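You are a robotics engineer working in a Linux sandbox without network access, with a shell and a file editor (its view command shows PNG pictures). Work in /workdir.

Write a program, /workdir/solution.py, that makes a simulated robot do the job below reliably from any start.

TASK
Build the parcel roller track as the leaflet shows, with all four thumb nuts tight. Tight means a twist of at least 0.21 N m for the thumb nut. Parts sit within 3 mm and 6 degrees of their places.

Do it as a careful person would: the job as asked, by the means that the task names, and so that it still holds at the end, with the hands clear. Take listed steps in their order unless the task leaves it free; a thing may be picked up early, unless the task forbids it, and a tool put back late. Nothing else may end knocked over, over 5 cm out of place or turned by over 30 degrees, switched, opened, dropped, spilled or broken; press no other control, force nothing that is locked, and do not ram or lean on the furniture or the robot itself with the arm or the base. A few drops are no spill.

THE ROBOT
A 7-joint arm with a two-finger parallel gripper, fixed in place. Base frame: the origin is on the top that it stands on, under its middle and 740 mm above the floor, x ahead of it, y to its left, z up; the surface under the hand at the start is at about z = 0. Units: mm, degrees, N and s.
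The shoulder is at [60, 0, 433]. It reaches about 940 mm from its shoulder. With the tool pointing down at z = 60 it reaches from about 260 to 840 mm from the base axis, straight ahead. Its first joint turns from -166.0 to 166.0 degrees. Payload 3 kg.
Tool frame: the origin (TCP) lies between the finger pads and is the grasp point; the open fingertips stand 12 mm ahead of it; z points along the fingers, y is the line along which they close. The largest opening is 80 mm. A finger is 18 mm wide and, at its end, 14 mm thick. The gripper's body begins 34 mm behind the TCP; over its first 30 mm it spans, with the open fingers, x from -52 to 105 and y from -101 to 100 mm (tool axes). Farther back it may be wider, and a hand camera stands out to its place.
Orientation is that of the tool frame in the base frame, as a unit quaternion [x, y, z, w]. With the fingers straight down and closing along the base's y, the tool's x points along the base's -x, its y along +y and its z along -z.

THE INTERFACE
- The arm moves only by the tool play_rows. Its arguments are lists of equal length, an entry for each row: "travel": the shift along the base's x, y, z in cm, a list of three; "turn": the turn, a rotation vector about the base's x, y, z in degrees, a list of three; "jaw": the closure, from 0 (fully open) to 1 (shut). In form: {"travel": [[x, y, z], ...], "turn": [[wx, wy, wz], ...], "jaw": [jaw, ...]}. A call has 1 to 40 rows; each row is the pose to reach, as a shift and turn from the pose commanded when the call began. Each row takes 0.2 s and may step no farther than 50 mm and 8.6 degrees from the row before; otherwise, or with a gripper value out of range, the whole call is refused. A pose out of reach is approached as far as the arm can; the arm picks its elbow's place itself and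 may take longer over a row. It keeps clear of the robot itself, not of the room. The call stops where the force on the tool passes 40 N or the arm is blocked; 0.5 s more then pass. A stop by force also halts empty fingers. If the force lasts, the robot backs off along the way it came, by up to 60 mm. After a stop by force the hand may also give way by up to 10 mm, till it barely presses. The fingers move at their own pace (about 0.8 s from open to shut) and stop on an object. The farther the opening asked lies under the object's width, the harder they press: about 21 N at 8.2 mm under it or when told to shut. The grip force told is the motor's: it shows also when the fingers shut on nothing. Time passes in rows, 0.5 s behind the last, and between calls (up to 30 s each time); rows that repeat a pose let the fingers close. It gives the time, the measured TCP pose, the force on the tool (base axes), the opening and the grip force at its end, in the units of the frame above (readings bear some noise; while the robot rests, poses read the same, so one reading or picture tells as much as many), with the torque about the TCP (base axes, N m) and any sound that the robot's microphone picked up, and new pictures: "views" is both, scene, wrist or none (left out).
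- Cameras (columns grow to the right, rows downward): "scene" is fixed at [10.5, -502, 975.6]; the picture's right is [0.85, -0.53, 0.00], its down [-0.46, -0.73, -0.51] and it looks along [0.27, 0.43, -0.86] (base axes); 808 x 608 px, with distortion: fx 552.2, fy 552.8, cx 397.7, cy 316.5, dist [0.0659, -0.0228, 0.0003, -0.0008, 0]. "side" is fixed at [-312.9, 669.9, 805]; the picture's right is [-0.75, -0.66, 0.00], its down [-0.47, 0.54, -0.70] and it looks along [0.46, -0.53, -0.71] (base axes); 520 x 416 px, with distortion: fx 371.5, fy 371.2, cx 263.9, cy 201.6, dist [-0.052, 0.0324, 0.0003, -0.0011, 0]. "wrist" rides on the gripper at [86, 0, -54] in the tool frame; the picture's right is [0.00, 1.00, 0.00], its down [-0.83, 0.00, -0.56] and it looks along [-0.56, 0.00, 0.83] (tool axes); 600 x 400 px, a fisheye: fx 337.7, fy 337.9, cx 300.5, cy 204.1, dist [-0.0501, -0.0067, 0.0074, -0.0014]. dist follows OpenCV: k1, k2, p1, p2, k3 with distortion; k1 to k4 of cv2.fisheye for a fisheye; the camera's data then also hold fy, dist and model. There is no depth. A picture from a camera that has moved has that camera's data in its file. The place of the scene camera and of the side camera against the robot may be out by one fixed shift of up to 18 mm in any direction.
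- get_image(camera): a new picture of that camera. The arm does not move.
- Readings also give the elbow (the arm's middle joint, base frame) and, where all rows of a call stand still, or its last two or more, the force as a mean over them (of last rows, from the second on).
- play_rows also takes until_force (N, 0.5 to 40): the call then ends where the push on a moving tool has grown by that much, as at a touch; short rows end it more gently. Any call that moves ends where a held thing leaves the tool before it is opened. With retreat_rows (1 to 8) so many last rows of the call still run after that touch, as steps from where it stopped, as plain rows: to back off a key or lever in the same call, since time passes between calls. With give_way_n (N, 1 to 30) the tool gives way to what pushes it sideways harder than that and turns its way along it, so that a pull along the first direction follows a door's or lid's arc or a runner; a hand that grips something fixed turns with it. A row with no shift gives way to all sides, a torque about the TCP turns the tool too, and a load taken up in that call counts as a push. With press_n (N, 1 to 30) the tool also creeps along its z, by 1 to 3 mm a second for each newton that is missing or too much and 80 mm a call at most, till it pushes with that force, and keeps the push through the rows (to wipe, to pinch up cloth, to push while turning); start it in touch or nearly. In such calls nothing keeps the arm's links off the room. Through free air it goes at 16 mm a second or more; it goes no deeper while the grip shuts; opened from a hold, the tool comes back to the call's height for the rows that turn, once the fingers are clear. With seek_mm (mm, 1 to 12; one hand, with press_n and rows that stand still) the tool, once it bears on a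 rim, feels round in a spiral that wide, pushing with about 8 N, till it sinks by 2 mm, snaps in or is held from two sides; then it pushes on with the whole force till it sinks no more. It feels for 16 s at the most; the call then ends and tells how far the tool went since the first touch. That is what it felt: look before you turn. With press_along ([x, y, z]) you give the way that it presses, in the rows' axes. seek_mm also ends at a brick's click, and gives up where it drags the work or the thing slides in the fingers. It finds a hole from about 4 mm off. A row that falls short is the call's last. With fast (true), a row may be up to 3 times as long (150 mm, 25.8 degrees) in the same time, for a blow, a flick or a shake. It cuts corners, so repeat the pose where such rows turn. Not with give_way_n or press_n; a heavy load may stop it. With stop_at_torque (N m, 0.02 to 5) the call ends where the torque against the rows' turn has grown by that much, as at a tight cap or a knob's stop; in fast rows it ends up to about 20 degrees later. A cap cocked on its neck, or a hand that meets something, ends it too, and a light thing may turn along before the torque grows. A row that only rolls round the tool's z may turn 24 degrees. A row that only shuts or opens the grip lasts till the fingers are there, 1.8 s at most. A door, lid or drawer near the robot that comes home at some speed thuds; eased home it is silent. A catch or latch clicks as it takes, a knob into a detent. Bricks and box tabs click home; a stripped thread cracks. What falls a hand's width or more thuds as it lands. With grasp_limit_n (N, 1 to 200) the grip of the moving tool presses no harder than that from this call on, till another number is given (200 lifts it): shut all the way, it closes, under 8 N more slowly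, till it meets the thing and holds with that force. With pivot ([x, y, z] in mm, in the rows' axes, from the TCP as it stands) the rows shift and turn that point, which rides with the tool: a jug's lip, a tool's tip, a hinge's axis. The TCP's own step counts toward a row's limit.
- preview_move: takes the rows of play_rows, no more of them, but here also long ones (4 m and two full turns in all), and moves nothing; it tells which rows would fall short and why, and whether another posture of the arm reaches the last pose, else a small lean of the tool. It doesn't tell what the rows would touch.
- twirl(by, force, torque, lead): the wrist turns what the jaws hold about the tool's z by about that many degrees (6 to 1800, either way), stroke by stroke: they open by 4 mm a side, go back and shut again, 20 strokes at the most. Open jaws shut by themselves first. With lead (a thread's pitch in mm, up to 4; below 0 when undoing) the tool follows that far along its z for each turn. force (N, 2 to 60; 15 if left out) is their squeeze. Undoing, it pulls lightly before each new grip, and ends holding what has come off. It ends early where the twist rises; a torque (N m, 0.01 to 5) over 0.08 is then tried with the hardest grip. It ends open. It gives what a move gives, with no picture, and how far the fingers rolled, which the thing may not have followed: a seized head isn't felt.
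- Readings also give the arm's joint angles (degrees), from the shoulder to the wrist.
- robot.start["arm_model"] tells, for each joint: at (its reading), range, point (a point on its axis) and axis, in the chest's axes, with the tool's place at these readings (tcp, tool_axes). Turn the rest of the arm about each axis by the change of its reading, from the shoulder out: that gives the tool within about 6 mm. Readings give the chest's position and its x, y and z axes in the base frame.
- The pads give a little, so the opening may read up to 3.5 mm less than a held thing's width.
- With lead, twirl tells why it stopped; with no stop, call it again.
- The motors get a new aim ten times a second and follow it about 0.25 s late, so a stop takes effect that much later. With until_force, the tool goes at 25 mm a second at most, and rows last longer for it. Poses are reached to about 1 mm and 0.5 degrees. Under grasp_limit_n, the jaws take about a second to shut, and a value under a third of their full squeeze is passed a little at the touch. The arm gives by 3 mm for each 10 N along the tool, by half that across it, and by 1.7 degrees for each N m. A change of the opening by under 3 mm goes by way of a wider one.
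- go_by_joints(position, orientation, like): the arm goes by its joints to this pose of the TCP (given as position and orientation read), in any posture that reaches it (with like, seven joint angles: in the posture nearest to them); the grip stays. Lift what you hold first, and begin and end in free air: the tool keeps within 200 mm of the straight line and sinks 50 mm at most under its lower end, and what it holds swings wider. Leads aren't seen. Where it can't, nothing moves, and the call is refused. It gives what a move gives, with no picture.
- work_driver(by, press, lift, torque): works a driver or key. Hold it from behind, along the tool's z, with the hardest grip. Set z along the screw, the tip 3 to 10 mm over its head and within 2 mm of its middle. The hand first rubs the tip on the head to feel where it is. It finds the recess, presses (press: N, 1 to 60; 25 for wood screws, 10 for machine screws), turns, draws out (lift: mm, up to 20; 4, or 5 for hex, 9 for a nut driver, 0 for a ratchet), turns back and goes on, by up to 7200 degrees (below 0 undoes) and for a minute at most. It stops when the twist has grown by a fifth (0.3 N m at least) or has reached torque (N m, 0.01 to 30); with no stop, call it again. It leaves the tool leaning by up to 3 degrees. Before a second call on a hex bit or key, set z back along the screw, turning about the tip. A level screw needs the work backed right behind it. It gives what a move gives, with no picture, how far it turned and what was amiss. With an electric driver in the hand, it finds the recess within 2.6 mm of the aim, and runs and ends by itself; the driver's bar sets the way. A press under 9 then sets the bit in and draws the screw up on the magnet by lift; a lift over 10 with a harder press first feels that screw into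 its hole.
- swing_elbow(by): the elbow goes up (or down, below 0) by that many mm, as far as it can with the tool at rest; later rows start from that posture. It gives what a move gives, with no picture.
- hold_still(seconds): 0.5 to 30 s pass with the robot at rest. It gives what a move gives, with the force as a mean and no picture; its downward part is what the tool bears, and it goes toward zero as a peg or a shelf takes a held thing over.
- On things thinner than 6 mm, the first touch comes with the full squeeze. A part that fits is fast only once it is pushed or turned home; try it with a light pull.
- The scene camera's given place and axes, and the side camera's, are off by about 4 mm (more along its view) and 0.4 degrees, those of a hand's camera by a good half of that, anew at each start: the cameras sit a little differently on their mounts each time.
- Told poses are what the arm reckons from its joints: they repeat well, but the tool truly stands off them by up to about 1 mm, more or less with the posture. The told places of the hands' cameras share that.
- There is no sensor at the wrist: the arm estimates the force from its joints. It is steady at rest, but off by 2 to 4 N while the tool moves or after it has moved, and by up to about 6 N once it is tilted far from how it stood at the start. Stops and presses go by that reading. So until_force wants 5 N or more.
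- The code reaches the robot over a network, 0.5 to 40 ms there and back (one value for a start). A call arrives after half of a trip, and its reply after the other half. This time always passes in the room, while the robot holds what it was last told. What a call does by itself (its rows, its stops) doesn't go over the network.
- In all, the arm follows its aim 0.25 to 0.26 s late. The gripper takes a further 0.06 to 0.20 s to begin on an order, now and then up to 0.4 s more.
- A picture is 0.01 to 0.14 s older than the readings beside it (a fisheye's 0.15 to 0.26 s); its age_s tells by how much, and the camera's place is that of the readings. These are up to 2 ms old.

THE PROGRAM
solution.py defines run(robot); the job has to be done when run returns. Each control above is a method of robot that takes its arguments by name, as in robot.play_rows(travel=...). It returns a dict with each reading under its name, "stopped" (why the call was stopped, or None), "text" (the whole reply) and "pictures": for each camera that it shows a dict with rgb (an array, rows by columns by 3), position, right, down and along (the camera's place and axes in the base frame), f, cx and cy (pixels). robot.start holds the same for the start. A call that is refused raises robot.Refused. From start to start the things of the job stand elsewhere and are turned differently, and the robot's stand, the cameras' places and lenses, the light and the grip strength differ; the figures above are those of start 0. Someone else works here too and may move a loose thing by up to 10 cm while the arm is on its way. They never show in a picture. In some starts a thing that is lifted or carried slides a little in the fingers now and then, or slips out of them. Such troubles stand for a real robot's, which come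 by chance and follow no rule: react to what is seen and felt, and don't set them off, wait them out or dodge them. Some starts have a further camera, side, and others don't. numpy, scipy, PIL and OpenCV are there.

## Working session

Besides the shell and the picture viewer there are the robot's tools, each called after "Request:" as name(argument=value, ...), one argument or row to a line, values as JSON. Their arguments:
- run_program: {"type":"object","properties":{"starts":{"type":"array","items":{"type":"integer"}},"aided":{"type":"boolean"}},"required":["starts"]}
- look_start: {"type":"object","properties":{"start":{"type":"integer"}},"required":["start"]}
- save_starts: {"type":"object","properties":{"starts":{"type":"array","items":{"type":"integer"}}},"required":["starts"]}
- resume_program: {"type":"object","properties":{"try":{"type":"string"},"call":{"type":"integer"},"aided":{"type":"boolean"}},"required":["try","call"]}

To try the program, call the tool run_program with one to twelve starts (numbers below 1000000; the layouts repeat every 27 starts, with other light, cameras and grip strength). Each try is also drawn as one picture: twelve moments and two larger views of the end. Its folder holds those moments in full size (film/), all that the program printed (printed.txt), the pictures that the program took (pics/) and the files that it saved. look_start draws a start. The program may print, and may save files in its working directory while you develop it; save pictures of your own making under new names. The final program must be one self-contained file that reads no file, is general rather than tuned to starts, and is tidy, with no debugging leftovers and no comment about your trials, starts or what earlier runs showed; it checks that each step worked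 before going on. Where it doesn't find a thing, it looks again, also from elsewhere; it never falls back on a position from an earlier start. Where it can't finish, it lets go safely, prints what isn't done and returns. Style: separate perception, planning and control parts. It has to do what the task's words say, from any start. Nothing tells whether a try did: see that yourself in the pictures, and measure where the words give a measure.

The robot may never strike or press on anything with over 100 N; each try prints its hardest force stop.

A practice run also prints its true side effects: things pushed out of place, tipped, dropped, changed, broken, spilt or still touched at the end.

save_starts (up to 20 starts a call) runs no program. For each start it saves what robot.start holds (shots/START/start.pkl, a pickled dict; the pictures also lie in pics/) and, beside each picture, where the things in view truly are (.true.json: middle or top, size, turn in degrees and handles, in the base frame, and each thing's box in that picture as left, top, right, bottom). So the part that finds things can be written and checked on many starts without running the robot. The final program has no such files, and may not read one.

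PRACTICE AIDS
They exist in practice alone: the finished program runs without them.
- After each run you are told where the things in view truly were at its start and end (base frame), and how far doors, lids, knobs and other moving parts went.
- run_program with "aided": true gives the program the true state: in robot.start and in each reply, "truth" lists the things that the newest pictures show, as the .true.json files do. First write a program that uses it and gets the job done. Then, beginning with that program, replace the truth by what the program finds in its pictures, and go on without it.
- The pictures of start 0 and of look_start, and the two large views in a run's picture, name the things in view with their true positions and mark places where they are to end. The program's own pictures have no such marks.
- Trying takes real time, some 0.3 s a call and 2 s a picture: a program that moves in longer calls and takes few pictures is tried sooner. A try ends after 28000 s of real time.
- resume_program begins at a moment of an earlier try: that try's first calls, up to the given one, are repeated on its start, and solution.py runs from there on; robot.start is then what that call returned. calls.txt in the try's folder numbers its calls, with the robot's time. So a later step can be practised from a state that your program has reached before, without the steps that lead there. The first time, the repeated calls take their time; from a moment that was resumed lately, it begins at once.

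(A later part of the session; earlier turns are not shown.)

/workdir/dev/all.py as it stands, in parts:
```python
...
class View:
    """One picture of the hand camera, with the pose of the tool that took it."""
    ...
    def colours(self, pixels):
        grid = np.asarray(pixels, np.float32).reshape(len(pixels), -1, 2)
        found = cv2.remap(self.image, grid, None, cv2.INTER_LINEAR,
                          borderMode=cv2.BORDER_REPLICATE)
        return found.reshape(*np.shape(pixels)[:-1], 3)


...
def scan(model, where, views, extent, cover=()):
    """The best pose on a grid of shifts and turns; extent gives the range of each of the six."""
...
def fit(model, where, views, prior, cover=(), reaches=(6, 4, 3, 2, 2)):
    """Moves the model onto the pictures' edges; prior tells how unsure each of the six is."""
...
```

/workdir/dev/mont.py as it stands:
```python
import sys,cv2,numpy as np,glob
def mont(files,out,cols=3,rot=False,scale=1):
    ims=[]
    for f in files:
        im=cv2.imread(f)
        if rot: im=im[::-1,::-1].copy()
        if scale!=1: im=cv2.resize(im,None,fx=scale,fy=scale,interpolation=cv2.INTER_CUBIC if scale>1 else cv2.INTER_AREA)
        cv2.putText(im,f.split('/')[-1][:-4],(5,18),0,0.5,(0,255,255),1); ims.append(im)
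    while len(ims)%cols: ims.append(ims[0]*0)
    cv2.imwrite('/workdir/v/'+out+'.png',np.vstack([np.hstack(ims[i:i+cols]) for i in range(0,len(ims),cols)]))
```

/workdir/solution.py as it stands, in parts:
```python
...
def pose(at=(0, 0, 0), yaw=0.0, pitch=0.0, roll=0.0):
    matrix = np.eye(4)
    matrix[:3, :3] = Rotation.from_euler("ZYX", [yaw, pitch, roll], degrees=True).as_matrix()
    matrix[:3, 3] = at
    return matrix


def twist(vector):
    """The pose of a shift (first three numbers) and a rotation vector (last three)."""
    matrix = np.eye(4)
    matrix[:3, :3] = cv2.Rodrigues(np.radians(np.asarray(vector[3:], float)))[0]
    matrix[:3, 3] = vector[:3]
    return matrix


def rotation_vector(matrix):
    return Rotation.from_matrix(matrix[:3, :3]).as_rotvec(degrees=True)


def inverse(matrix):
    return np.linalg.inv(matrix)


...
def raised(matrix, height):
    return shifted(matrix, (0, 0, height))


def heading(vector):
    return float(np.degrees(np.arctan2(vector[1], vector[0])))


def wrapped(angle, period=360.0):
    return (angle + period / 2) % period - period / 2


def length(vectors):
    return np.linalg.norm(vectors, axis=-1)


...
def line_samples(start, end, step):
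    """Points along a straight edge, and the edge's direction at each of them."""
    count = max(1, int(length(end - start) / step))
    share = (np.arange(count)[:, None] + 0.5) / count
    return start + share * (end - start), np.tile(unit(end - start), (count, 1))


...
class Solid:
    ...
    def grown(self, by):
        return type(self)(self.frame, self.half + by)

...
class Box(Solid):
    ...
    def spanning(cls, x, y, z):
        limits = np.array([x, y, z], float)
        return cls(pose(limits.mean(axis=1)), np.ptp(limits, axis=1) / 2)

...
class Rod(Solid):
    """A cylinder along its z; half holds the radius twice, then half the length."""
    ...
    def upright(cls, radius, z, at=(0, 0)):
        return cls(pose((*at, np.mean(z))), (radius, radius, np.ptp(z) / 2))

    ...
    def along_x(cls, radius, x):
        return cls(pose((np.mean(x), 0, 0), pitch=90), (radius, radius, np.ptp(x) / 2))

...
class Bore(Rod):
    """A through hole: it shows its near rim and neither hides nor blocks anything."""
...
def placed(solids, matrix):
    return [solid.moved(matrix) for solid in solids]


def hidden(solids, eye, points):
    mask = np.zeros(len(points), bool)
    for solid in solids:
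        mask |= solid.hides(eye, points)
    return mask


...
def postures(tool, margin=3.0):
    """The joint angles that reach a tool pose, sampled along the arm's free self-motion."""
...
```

View /workdir/v/a.png

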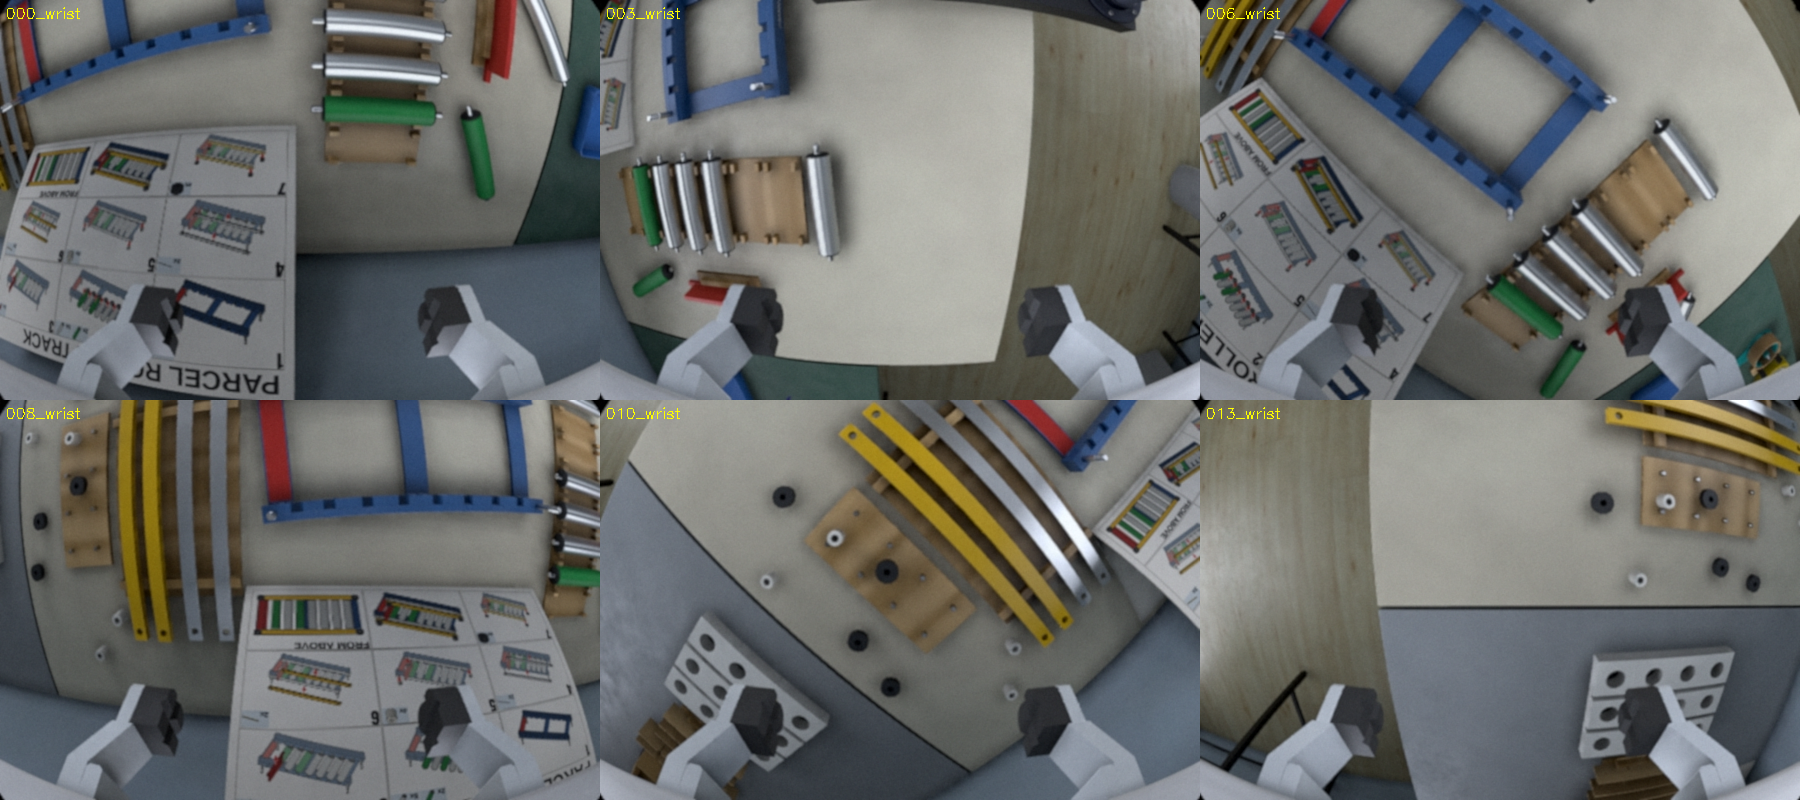

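View /workdir/v/b.png

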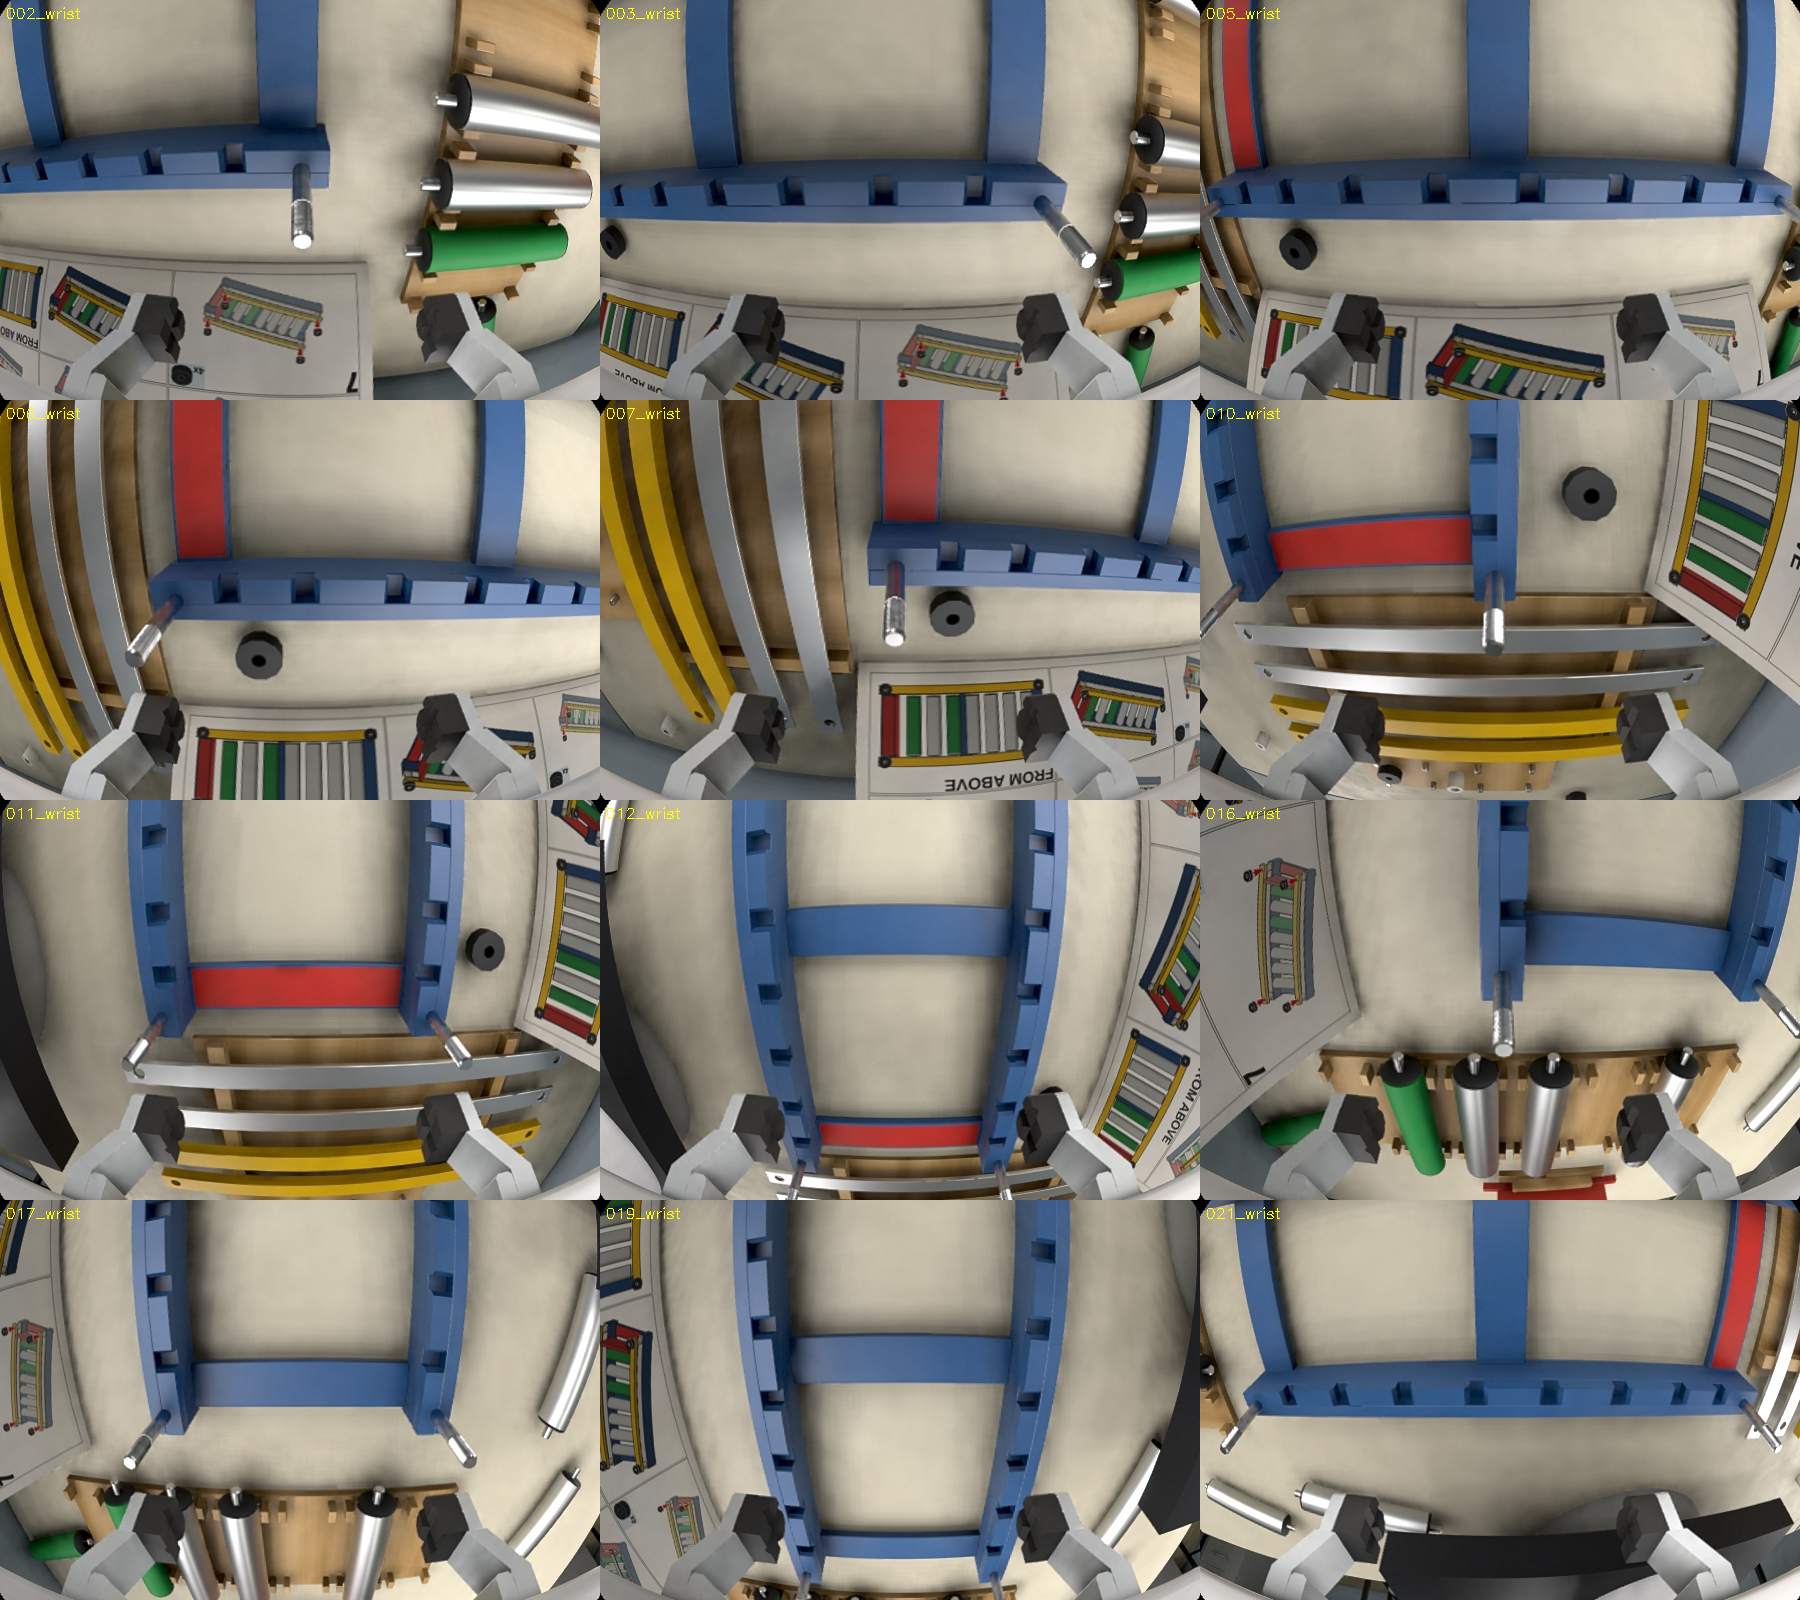

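```bash
cd /workdir/dev; python3 -c "
from mont import *
f=sorted(glob.glob('../runs/003_start0/pics/*_wrist.png'))[1:]
print(len(f))
mont(f[0:12],'a',4,rot=True,scale=0.8)
"; cat ../runs/003_start0/calls.txt | head -40; cat ../runs/003_start0/pics/002_wrist.json
```

```text
16
1 1.4 s play_rows
2 3.5 s play_rows
3 5.2 s play_rows
4 7.0 s play_rows
5 8.5 s play_rows
6 10.2 s play_rows
7 12.0 s play_rows
8 13.3 s play_rows
9 15.1 s play_rows
10 16.8 s play_rows
11 18.5 s play_rows
12 20.1 s play_rows
13 22.2 s play_rows
14 24.9 s play_rows
15 26.7 s play_rows
16 29.9 s play_rows
17 32.0 s play_rows
18 34.7 s play_rows
19 37.8 s play_rows
20 41.9 s play_rows
21 45.2 s play_rows
{"position": [446.4, 280.4, 284.8], "right": [-0.0003, 1.0, -0.0077], "down": [0.4999, 0.0069, 0.866], "along": [0.8661, -0.0036, -0.4998], "f": 337.7, "cx": 300.5, "cy": 204.1, "fy": 337.9, "dist": [-0.0501, -0.0067, 0.0074, -0.0014], "model": "fisheye", "age_s": 0.211}
```

View /workdir/v/a.png

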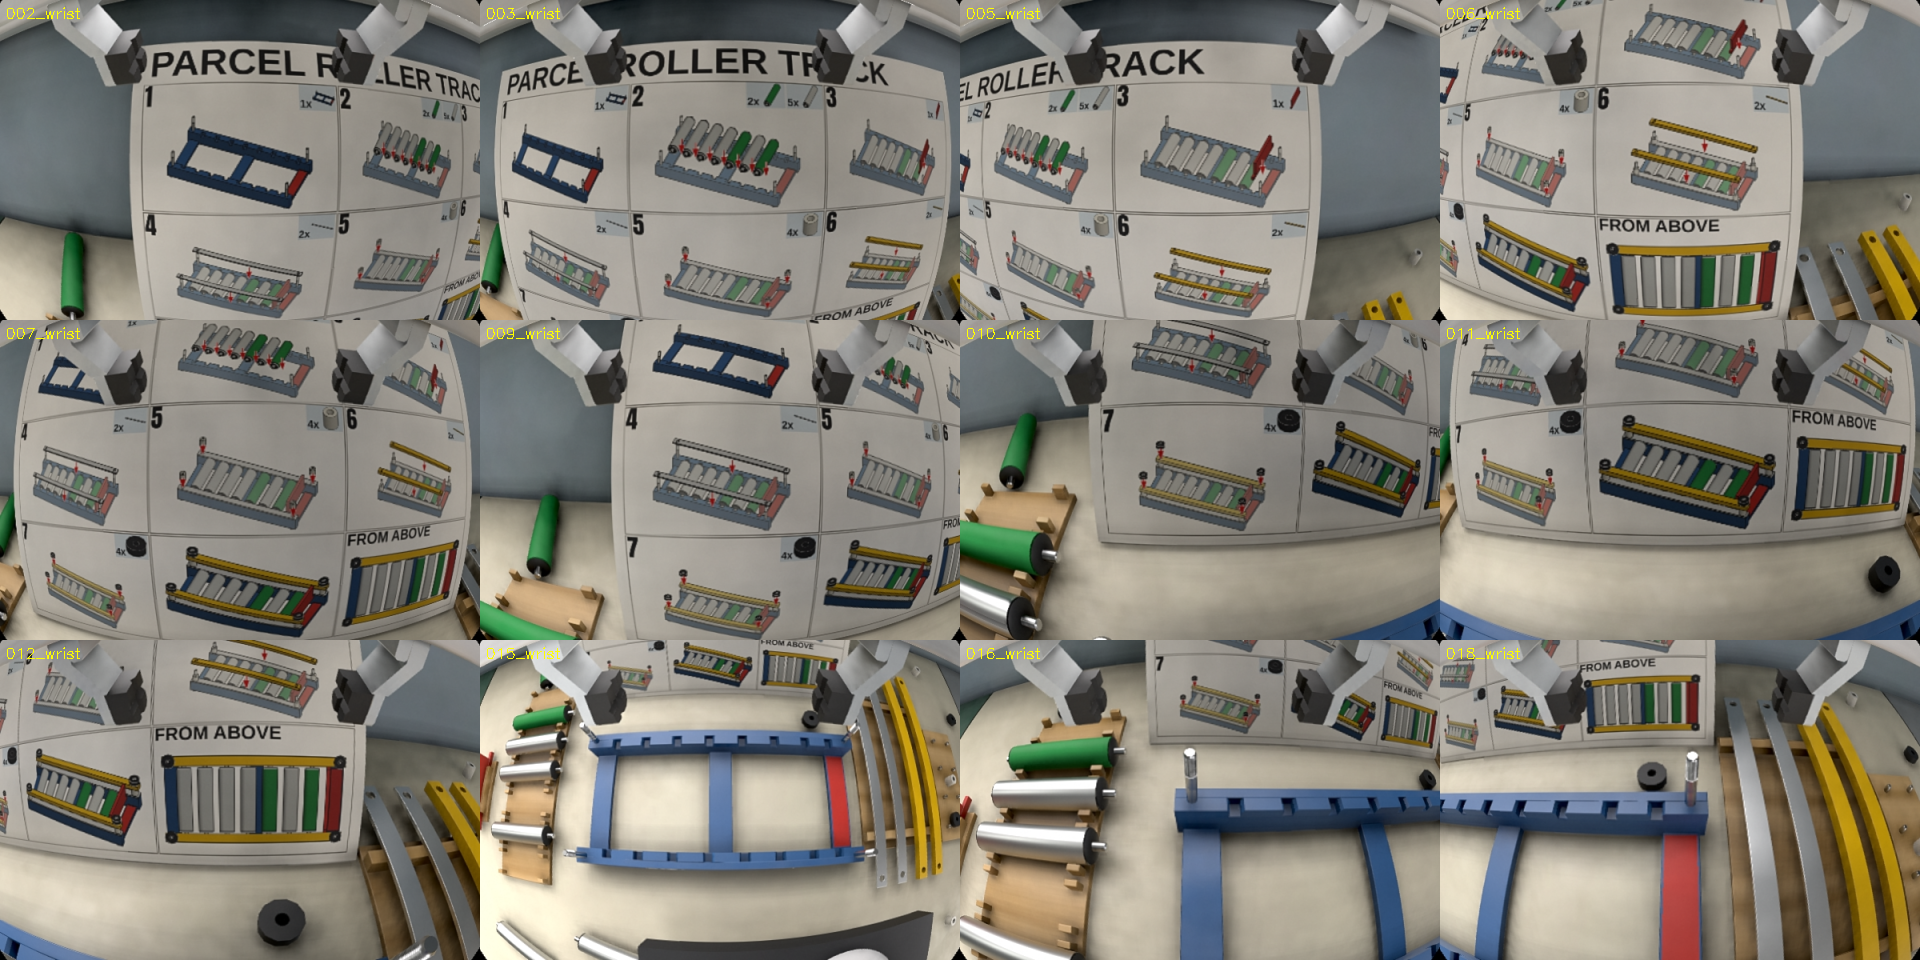

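```bash
cd /workdir/dev; cat > src/20_models.py <<'EOF'
# ======================================================================================
# The parts in their own axes: x runs along a part, and the fingers close along its y
# ======================================================================================

def ramp(value, low, high):
    return np.clip((value - low) / (high - low), 0, 1)


def excess_of(colours, weights):
    """A colour difference, relative to the colour's brightness."""
    return colours @ np.array(weights, np.float32) / (colours.max(axis=-1) + 12)


def blue(colours):
    return ramp(excess_of(colours, (-1, 0, 1)), 0.12, 0.30)


def green(colours):
    return ramp(np.minimum(excess_of(colours, (-1, 1, 0)), excess_of(colours, (0, 1, -1))),
                0.10, 0.25)


def red(colours):
    return ramp(excess_of(colours, (1, -1, 0)), 0.36, 0.48)


def yellow(colours):
    return ramp(excess_of(colours, (0, 1, -1)), 0.32, 0.48)


@dataclass(eq=False)
class Model:
    """A part's solids and the colour to look for; lines are edges that no solid accounts for."""
    name: str
    solids: list
    tint: object = None
    step: float = 3.0
    lines: list = field(default_factory=list)

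    def edges(self, eye):
        pieces = [solid.edges(eye, self.step) for solid in self.solids]
        pieces += [line_samples(*np.array(line, float), self.step) for line in self.lines]
        points, directions = (np.vstack(column) for column in zip(*pieces))
        seen = ~hidden([solid.grown(-0.05) for solid in self.solids], eye, points)
        return points[seen], directions[seen]


def roller_model(name, tint):
    return Model(name, [Rod.along_x(15, (-64.5, 64.5)), Rod.along_x(3.6, (64.5, 78)),
                        Rod.along_x(3.6, (-78, -64.5))], tint, 2.5)


def bar_model(name, thickness, tint):
    z = (-thickness / 2, thickness / 2)
    return Model(name, [Box.spanning((-185, 185), (-9.5, 9.5), z), Bore.upright(4.7, z, (172, 0)),
                        Bore.upright(4.7, z, (-172, 0))], tint)


def ring_model(name, radius, bore, height):
    z = (-height / 2, height / 2)
    return Model(name, [Rod.upright(radius, z), Bore.upright(bore, z)], None, 1.5)


STEEL_ROLLER = roller_model("steel roller", None)
BRAKE_ROLLER = roller_model("brake roller", green)
END_STOP = Model("end stop", [Box.spanning((-62, 62), (-4, 4), (-25, 25)),
                              Box.spanning((62, 78), (-4, 4), (-25, -16)),
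                              Box.spanning((-78, -62), (-4, 4), (-25, -16))], red, 2.5)
KEEPER_BAR = bar_model("keeper bar", 4, None)
GUIDE_RAIL = bar_model("guide rail", 12, yellow)
SPACER = ring_model("spacer", 9, 4.4, 20)
THUMB_NUT = ring_model("thumb nut", 14, 4.1, 12)

RAIL_TOP, STUD_TOP = 40.0, 90.0
STUDS = list(itertools.product((-172, 172), (-78, 78)))
NOTCHES = [-140 + 42 * index for index in range(7)] + [147]


def frame_model():
    """The frame: x points to its red end."""
    solids = [Box.spanning((-185, 185), y, (4, RAIL_TOP)) for y in ((-88, -68), (68, 88))]
    solids += [Box.spanning((x - 15, x + 15), (-68, 68), (4, 11.5)) for x in (-165, 0, 165)]
    solids += [Rod.upright(3.95, (RAIL_TOP, STUD_TOP), stud) for stud in STUDS]
    lines = [((x + lip, 68.5 * side, RAIL_TOP), (x + lip, 79 * side, RAIL_TOP))
             for x, lip, side in itertools.product(NOTCHES, (-6.4, 6.4), (-1, 1))]
    return Model("frame", solids, None, 3.0, lines)


FRAME = frame_model()


def finger_solids(opening):
    """The fingers in the tool's axes, a little oversize."""
    solids = []
    for side in (-1, 1):
        inner = side * opening / 2
        solids.append(Box.spanning((-10, 10), sorted((inner - side * 0.5, inner + side * 15)), (-9, 12)))
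        solids.append(Box.spanning((-12, 12), sorted((inner + side * 2, inner + side * 30)), (-45, -7)))
    return solids


EOF
cat > exp_base.py <<'EOF'
DOWN=pose(pitch=180)
np.set_printoptions(precision=2,suppress=True,linewidth=200)
MOUNT0=pose((85.1,0.5,-53.5),pitch=-34.24)@pose(yaw=90)@twist((0,0,0,.19,-.1,.27))
class Arm:
    def __init__(s,robot):
        s.robot=robot; s.jaw=0.0; s.note(robot.start)
        if s.gap<75: s.jaw=1.0
    def note(s,r):
        s.r=r; T=pose(r['position']); T[:3,:3]=Rotation.from_quat(r['orientation']).as_matrix(); s.tool=T; s.gap=r['finger_gap']; return r
    def show(s,t):
        r=s.r; print(t,r['position'],'F',r['ft_force'],'T',r['ft_torque'],'gap',r['finger_gap'],r['gripper_force'],'stop',r['stopped'],'t',r['time_s'],[ (k,r[k]) for k in r if 'sound' in k])
    def joint(s,T):
        J=postures(T,6); like=J[np.argmin(np.abs(J[:,2])+0.3*np.abs(J[:,1])+0.2*np.abs(J[:,4]))]
        s.note(s.robot.go_by_joints(position=T[:3,3].tolist(),orientation=Rotation.from_matrix(T[:3,:3]).as_quat().tolist(),like=like.tolist()))
    def rows(s,d=(0,0,0),w=(0,0,0),step=30,hold=0,opening=None,**kw):
        if opening is not None: s.jaw=float(np.clip(1-opening/80,0,1))
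        d=np.array(d,float); w=np.array(w,float)
        n=int(max(1,np.ceil(length(d)/step),np.ceil(length(w)/8)))
        t=list(np.arange(1,n+1)/n)+[1]*hold
        return s.note(s.robot.play_rows(travel=[(d*k/10).tolist() for k in t],turn=[(w*k).tolist() for k in t],jaw=[s.jaw]*len(t),**kw))
    def to(s,T,**kw):
        return s.rows(T[:3,3]-s.tool[:3,3],rotation_vector(T@inverse(s.tool)),**kw)
    def look(s):
        r=s.rows(views='wrist'); v=View(r['pictures']['wrist'],s.gap,MOUNT0); v.tool[:3,3]=r['position']; v.cover=placed(finger_solids(s.gap),v.tool); s.tool=v.tool.copy(); return v
def descr(T):
    return np.r_[T[:3,3],Rotation.from_matrix(T[:3,:3]).as_euler('ZYX',degrees=True)]
def locate(model,W,v,ext,prior,cover=()):
    W=scan(model,W,[v],np.array(ext,float),cover); return fit(model,W,[v],prior,cover)
EOF
cat > exp1.py <<'EOF'
def run(robot):
    a=Arm(robot)
    F=pose((315,135,0),-90)
    # table touch
    a.joint(pose((150,620,100),60)@DOWN); a.rows((0,0,-75),opening=30,hold=1); a.rows((0,0,-25),step=2,until_force=6); a.show('table'); a.rows((0,0,2),hold=2); a.show('table+2');a.rows((0,0,150))
    parts=[(STEEL_ROLLER,(260,450,23),90),(STEEL_ROLLER,(360,450,23),90),(STEEL_ROLLER,(410,450,23),90),(STEEL_ROLLER,(65,454,15),70),(BRAKE_ROLLER,(460,450,23),90)]
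    for k,(m,c,yaw) in enumerate(parts):
        W=pose(c,yaw); a.joint(raised(W,80)@DOWN); a.rows(opening=36)
        v=a.look(); f=locate(m,W,v,(4,4,0,0,0,3),(3,3,2,0,1,3)); print('roller',descr(f.where),f.support,f.spread)
        W=f.where; a.to(raised(W,3)@DOWN,step=20,hold=1); a.show('down'); a.rows(opening=0); a.show('shut')
        v=a.look(); g=fit(m,W,[v],(2,2,2,0,2,2)); print('in hand',descr(inverse(v.tool@DOWN)@g.where),g.support)
        a.rows((0,0,100),hold=3); a.show('lift')
        S=F@pose((NOTCHES[k],0,0),90)
        roll=0 if k<2 else 20*np.sign(S[:3,1]@F[:3,0])*-1
        H=raised(S,95)@pose(roll=roll)@DOWN
        a.joint(raised(H,40)); a.rows((0,0,-40)); v=a.look()
        g=fit(m,v.tool@DOWN@pose((0,0,-3)),[v],(2,2,2,0,2,2)); print('in hand',descr(inverse(v.tool@DOWN)@g.where),g.support)
        cover=placed(m.solids,g.where)
        f=locate(FRAME,F,v,(3,3,0,0,0,1),(3,3,2,.3,.3,1),cover); print('frame',descr(f.where),f.support,f.spread)
        S=f.where@pose((NOTCHES[k],0,0),90)
        c=g.where[:3,3]; d=S[:3,3]+(0,0,60)-c; turn=wrapped(heading(S[:3,0])-heading(g.where[:3,0]))
        a.rows(d,(0,0,turn),step=15,hold=1); a.show('above')
        a.rows((0,0,-30),step=2,until_force=5); a.show('touch'); a.rows((0,0,1.5),hold=1); a.look()
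        a.rows(opening=33); a.show('open'); a.look(); a.rows((0,0,80)); v=a.look()
        g=locate(m,raised(S,34),v,(2,2,4,0,0,1),(2,2,4,0,2,2),placed(FRAME.solids,f.where)); print('seated',descr(inverse(S)@g.where),g.support,g.spread)
EOF
cat > build.py <<'EOF'
import sys,glob
src=''.join(open(f).read() for f in sorted(glob.glob('/workdir/dev/src/*.py')))
for f in sys.argv[1:]: src+='\n\n'+open('/workdir/dev/'+f).read()
open('/workdir/solution.py','w').write(src.rstrip('\n')+'\n')
EOF
python3 build.py exp_base.py exp1.py; python3 -c "import sys; sys.path.insert(0,'/workdir'); import solution"
```

```text
(no output)
```

Request:
run_program(
  starts=[0],
)

```text
start 0: the program crashed; ended at 117 s after 85 calls; force stops 0; side effects: track roller is still touched; picture: runs/006_start0/film.png
truly, at the start (base frame, mm): track frame middle [315.0, 135.0, 45.0], turned -90.0 degrees; steel roller middle [93.0, 267.0, 15.0], turned 166.0 degrees; steel roller middle [260.0, 450.0, 23.0], turned 0.0 degrees; steel roller middle [65.0, 454.0, 15.0], turned -20.0 degrees; steel roller middle [360.0, 450.0, 23.0], turned 0.0 degrees; brake roller middle [460.0, 450.0, 23.0], turned 0.0 degrees; steel roller middle [410.0, 450.0, 23.0], turned 0.0 degrees; brake roller middle [606.0, 499.0, 15.0], turned 113.0 degrees; end stop middle [335.0, 590.0, 33.0], turned -90.0 degrees; keeper bar middle [370.0, -92.0, 20.0], turned 0.0 degrees; guide rail middle [370.0, -176.0, 24.0], turned 0.0 degrees; keeper bar middle [370.0, -134.0, 20.0], turned 0.0 degrees; guide rail middle [370.0, -218.0, 24.0], turned 0.0 degrees; spacer middle [612.0, -312.0, 10.0], turned 106.0 degrees; spacer middle [144.0, -360.0, 10.0], turned -75.0 degrees; spacer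 middle [347.0, -298.0, 18.0], turned 135.0 degrees
truly, at the end (base frame, mm): track frame middle [315.0, 135.0, 45.0], turned -90.0 degrees; steel roller middle [93.0, 267.0, 15.0], turned 166.0 degrees; steel roller middle [314.0, 275.0, 34.0], turned -90.0 degrees; steel roller middle [313.0, 150.0, 34.0], turned -90.0 degrees; steel roller middle [314.0, 233.0, 34.0], turned -90.0 degrees; brake roller middle [459.0, 450.0, 123.0], turned 0.0 degrees; steel roller middle [313.0, 192.0, 34.0], turned -90.0 degrees; brake roller middle [606.0, 499.0, 15.0], turned 113.0 degrees; end stop middle [335.0, 590.0, 33.0], turned -90.0 degrees; keeper bar middle [370.0, -92.0, 20.0], turned 0.0 degrees; guide rail middle [370.0, -176.0, 24.0], turned 0.0 degrees; keeper bar middle [370.0, -134.0, 20.0], turned 0.0 degrees; guide rail middle [370.0, -218.0, 24.0], turned 0.0 degrees; spacer middle [612.0, -312.0, 10.0], turned 106.0 degrees; spacer middle [144.0, -360.0, 10.0], turned -75.0 degrees; spacer middle [347.0, -298.0, 18.0], turned 135.0 degrees
 0.   0.3  0.09]
down [65.4, 455.4, 16.5] F [0.5, 0.4, 0.9] T [-0.09, 0.26, 0.03] gap 35.5 0.1 stop None t 88.1 []
shut [65.5, 455.4, 16.2] F [0.5, 0.2, 0.4] T [0.01, 0.31, 0.05] gap 29.6 20.5 stop None t 89.1 []
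in hand [-0.15  0.13 -1.43 -0.21 -1.13 -0.04] 0.49850467208866656
lift [65.7, 455.3, 116.8] F [0.1, 0.0, -1.8] T [0.07, 0.21, -0.09] gap 29.6 20.8 stop None t 91.7 []
in hand [-0.15  0.12 -1.5  -0.25 -0.97  0.  ] 0.5164669513589453
frame [314.75 135.29  -0.19 -90.11  -0.12  -0.46] 0.4853531818585669 [0.06 0.07 0.1  0.07 0.04 0.03]
above [315.3, 149.1, 61.1] F [0.2, -0.2, -0.2] T [-0.04, 0.25, 0.13] gap 29.6 21.0 stop None t 99.0 []
touch [315.1, 148.2, 44.7] F [0.3, -0.5, -0.4] T [0.08, 0.11, 0.08] gap 29.6 20.9 stop stopped in row 11: the force on the tool changed by as much as was asked; the commanded pose now lies on the row's line, as far along as the tool got t 101.6 []
open [315.2, 147.4, 45.8] F [0.3, -2.9, -0.6] T [0.01, 0.17, 0.09] gap 33.1 1.8 stop None t 104.5 []
seated [-1.28  0.46 33.49  0.07  1.53  0.  ] 0.6573880665949206 [0.24 0.09 0.45 0.   0.34 0.1 ]
roller [460.34 451.34  21.25  89.77   0.7   -0.  ] 0.5610945763506711 [0.22 0.06 0.43 0.   0.31 0.09]
down [459.1, 451.1, 23.9] F [0.3, -0.8, 0.7] T [0.19, 0.05, -0.05] gap 35.5 0.0 stop None t 113.5 []
shut [459.2, 451.1, 24.1] F [1.0, -1.0, 1.1] T [0.23, 0.1, -0.11] gap 29.6 20.3 stop None t 114.6 []
in hand [-0.53  0.12 -1.49  0.09 -0.37  0.25] 0.4585211824693173
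lift [459.6, 451.3, 124.3] F [1.1, 0.8, -1.1] T [0.02, 0.18, 0.02] gap 29.6 21.1 stop None t 117.2 []
Traceback (most recent call last):
  File "solution.py", line 670, in run
    a.joint(raised(H,40)); a.rows((0,0,-40)); v=a.look()
    ~~~~~~~^^^^^^^^^^^^^^
  File "solution.py", line 638, in joint
    s.note(s.robot.go_by_joints(position=T[:3,3].tolist(),orientation=Rotation.from_matrix(T[:3,:3]).as_quat().tolist(),like=like.tolist()))
           ~~~~~~~~~~~~~~~~~~~~^^^^^^^^^^^^^^^^^^^^^^^^^^^^^^^^^^^^^^^^^^^^^^^^^^^^^^^^^^^^^^^^^^^^^^^^^^^^^^^^^^^^^^^^^^^^^^^^^^^^^^^^^^^^
Refused: it found no way there; nothing moved
```

```bash
cd /workdir/runs/006_start0; cut -c1-190 printed.txt | head -70; ls pics | grep png | tr '\n' ' '; cd ../../dev; python3 -c "
from mont import *
f=sorted(glob.glob('../runs/006_start0/pics/*_wrist.png'))[1:]
mont(f[12:24],'a',3)
"
```

```text
table [150.0, 620.5, 12.5] F [-0.6, 0.3, 1.0] T [-0.11, 0.07, 0.09] gap 30.4 0.0 stop stopped in row 10: the force on the tool changed by as much as was asked; the commanded pose now lies on
table+2 [149.9, 619.6, 14.7] F [0.3, 0.5, 0.6] T [-0.09, 0.18, -0.02] gap 30.4 0.1 stop None t 6.9 []
roller [260.22 451.39  21.96  89.72   0.91  -0.  ] 0.566335371080893 [0.18 0.06 0.38 0.   0.28 0.08]
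down [260.2, 450.9, 25.0] F [0.5, 0.6, 0.5] T [-0.01, 0.08, 0.14] gap 36.3 0.1 stop None t 13.6 []
shut [260.2, 450.9, 25.0] F [0.3, 0.3, 0.6] T [-0.04, 0.09, 0.13] gap 29.6 21.2 stop None t 14.6 []
in hand [ 1.02  0.11 -2.45 -0.03 -0.28  0.03] 0.5526830044977711
lift [260.0, 451.1, 125.0] F [-0.8, -0.7, -2.1] T [0.05, 0.05, -0.07] gap 29.6 20.9 stop None t 17.2 []
in hand [ 0.07  0.1  -2.75 -0.07 -0.11  0.  ] 0.4982873487651115
frame [314.43 134.24  -0.41 -90.26  -0.07  -0.31] 0.6280765654306799 [0.06 0.09 0.09 0.06 0.07 0.04]
above [314.5, 273.8, 62.2] F [0.7, -0.2, -1.7] T [0.13, 0.09, 0.1] gap 29.6 21.1 stop None t 22.7 []
touch [314.8, 274.2, 36.3] F [0.8, -0.3, 2.6] T [0.07, 0.12, 0.12] gap 29.6 20.5 stop stopped in row 15: the force on the tool changed by as much as was asked; the commanded pose now lies on
open [314.8, 274.2, 37.9] F [0.7, 1.2, 0.7] T [-0.06, 0.13, 0.05] gap 32.4 0.0 stop None t 29.1 []
seated [-0.29 -0.4  33.47 -0.14  1.13 -0.  ] 0.4828333026251254 [0.31 0.08 0.62 0.   0.43 0.09]
roller [360.18 450.28  21.76  89.79   0.07  -0.  ] 0.5829437872930684 [0.15 0.06 0.37 0.   0.29 0.08]
down [360.2, 450.3, 25.3] F [-0.1, 0.0, 0.7] T [0.06, 0.01, 0.18] gap 36.7 0.2 stop None t 37.8 []
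shut [360.2, 450.3, 25.2] F [0.0, 0.4, 0.9] T [0.08, -0.01, 0.13] gap 29.6 20.7 stop None t 38.7 []
in hand [ 0.42  0.14 -2.19  0.05 -0.21  0.02] 0.5127440548362614
lift [359.9, 450.7, 124.9] F [0.9, 0.7, -1.9] T [-0.07, 0.15, -0.08] gap 29.6 20.8 stop None t 41.4 []
in hand [ 0.42  0.16 -2.3   0.1  -0.17  0.  ] 0.5235667920849266
frame [314.68 134.15  -0.49 -90.28  -0.06  -0.32] 0.5618256435948232 [0.06 0.08 0.09 0.06 0.05 0.03]
above [314.1, 231.6, 62.1] F [-0.5, -0.3, -1.5] T [0.06, 0.11, 0.11] gap 29.6 21.4 stop None t 47.1 []
touch [314.6, 231.1, 41.7] F [-0.2, -1.9, -1.4] T [0.06, 0.1, 0.16] gap 29.6 21.1 stop stopped in row 12: the force on the tool changed by as much as was asked; the commanded pose now lies o
open [314.7, 230.5, 42.7] F [0.1, -5.2, -0.2] T [0.02, 0.14, 0.16] gap 32.4 0.0 stop None t 53.0 []
seated [-0.06  0.8  32.85 -0.03  0.99 -0.  ] 0.5219067721978068 [0.31 0.07 0.61 0.   0.43 0.1 ]
roller [410.11 450.14  21.47  89.75   0.11  -0.  ] 0.5999226352029553 [0.15 0.06 0.36 0.   0.28 0.08]
down [410.5, 450.6, 24.6] F [0.2, -0.1, 0.5] T [0.09, 0.16, 0.08] gap 36.7 0.0 stop None t 61.7 []
shut [410.5, 450.6, 24.7] F [0.3, 0.5, 0.5] T [0.2, 0.18, 0.08] gap 29.6 20.9 stop None t 62.6 []
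in hand [-0.77  0.12 -1.99 -0.04  0.12 -0.36] 0.46787697003435186
lift [410.5, 450.3, 124.4] F [0.5, 0.9, -1.3] T [-0.09, 0.19, 0.04] gap 29.6 21.0 stop None t 65.3 []
in hand [ 0.25  0.09 -2.01 -0.17 -0.11  0.  ] 0.5414491371403705
frame [314.71 134.78  -0.26 -90.12  -0.13  -0.4 ] 0.47348069964611006 [0.06 0.08 0.11 0.07 0.05 0.03]
above [314.3, 190.6, 61.3] F [-0.9, 0.5, -1.4] T [0.05, -0.1, 0.1] gap 29.6 21.1 stop None t 72.9 []
touch [314.4, 189.0, 42.6] F [-1.2, -2.4, -0.1] T [0.03, 0.12, 0.09] gap 29.6 20.4 stop stopped in row 12: the force on the tool changed by as much as was asked; the commanded pose now lies 
open [313.8, 189.3, 44.5] F [-0.8, -5.8, 3.1] T [0.04, 0.09, 0.09] gap 32.4 0.6 stop None t 78.7 []
seated [-0.84  0.8  33.7   0.14  1.52  0.  ] 0.5688785265240296 [0.27 0.12 0.53 0.   0.38 0.11]
roller [ 65.61 455.69  13.49  70.14   0.58   0.  ] 0.5071398851248401 [0.19 0.07 0.41 0.   0.3  0.09]
down [65.4, 455.4, 16.5] F [0.5, 0.4, 0.9] T [-0.09, 0.26, 0.03] gap 35.5 0.1 stop None t 88.1 []
shut [65.5, 455.4, 16.2] F [0.5, 0.2, 0.4] T [0.01, 0.31, 0.05] gap 29.6 20.5 stop None t 89.1 []
in hand [-0.15  0.13 -1.43 -0.21 -1.13 -0.04] 0.49850467208866656
lift [65.7, 455.3, 116.8] F [0.1, 0.0, -1.8] T [0.07, 0.21, -0.09] gap 29.6 20.8 stop None t 91.7 []
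in hand [-0.15  0.12 -1.5  -0.25 -0.97  0.  ] 0.5164669513589453
frame [314.75 135.29  -0.19 -90.11  -0.12  -0.46] 0.4853531818585669 [0.06 0.07 0.1  0.07 0.04 0.03]
above [315.3, 149.1, 61.1] F [0.2, -0.2, -0.2] T [-0.04, 0.25, 0.13] gap 29.6 21.0 stop None t 99.0 []
touch [315.1, 148.2, 44.7] F [0.3, -0.5, -0.4] T [0.08, 0.11, 0.08] gap 29.6 20.9 stop stopped in row 11: the force on the tool changed by as much as was asked; the commanded pose now lies o
open [315.2, 147.4, 45.8] F [0.3, -2.9, -0.6] T [0.01, 0.17, 0.09] gap 33.1 1.8 stop None t 104.5 []
seated [-1.28  0.46 33.49  0.07  1.53  0.  ] 0.6573880665949206 [0.24 0.09 0.45 0.   0.34 0.1 ]
roller [460.34 451.34  21.25  89.77   0.7   -0.  ] 0.5610945763506711 [0.22 0.06 0.43 0.   0.31 0.09]
down [459.1, 451.1, 23.9] F [0.3, -0.8, 0.7] T [0.19, 0.05, -0.05] gap 35.5 0.0 stop None t 113.5 []
shut [459.2, 451.1, 24.1] F [1.0, -1.0, 1.1] T [0.23, 0.1, -0.11] gap 29.6 20.3 stop None t 114.6 []
in hand [-0.53  0.12 -1.49  0.09 -0.37  0.25] 0.4585211824693173
lift [459.6, 451.3, 124.3] F [1.1, 0.8, -1.1] T [0.02, 0.18, 0.02] gap 29.6 21.1 stop None t 117.2 []
Traceback (most recent call last):
  File "solution.py", line 670, in run
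    a.joint(raised(H,40)); a.rows((0,0,-40)); v=a.look()
    ~~~~~~~^^^^^^^^^^^^^^
  File "solution.py", line 638, in joint
    s.note(s.robot.go_by_joints(position=T[:3,3].tolist(),orientation=Rotation.from_matrix(T[:3,:3]).as_quat().tolist(),like=like.tolist()))
           ~~~~~~~~~~~~~~~~~~~~^^^^^^^^^^^^^^^^^^^^^^^^^^^^^^^^^^^^^^^^^^^^^^^^^^^^^^^^^^^^^^^^^^^^^^^^^^^^^^^^^^^^^^^^^^^^^^^^^^^^^^^^^^^^
Refused: it found no way there; nothing moved
000_scene.png 000_side.png 000_wrist.png 010_wrist.png 013_wrist.png 018_wrist.png 023_wrist.png 026_wrist.png 028_wrist.png 032_wrist.png 035_wrist.png 041_wrist.png 046_wrist.png 048_wrist.png 050_wrist.png 054_wrist.png 058_wrist.png 063_wrist.png 068_wrist.png 070_wrist.png 072_wrist.png 076_wrist.png 080_wrist.png 086_wrist.png 091_wrist.png 093_wrist.png 095_wrist.png 099_wrist.png 102_wrist.png 
```

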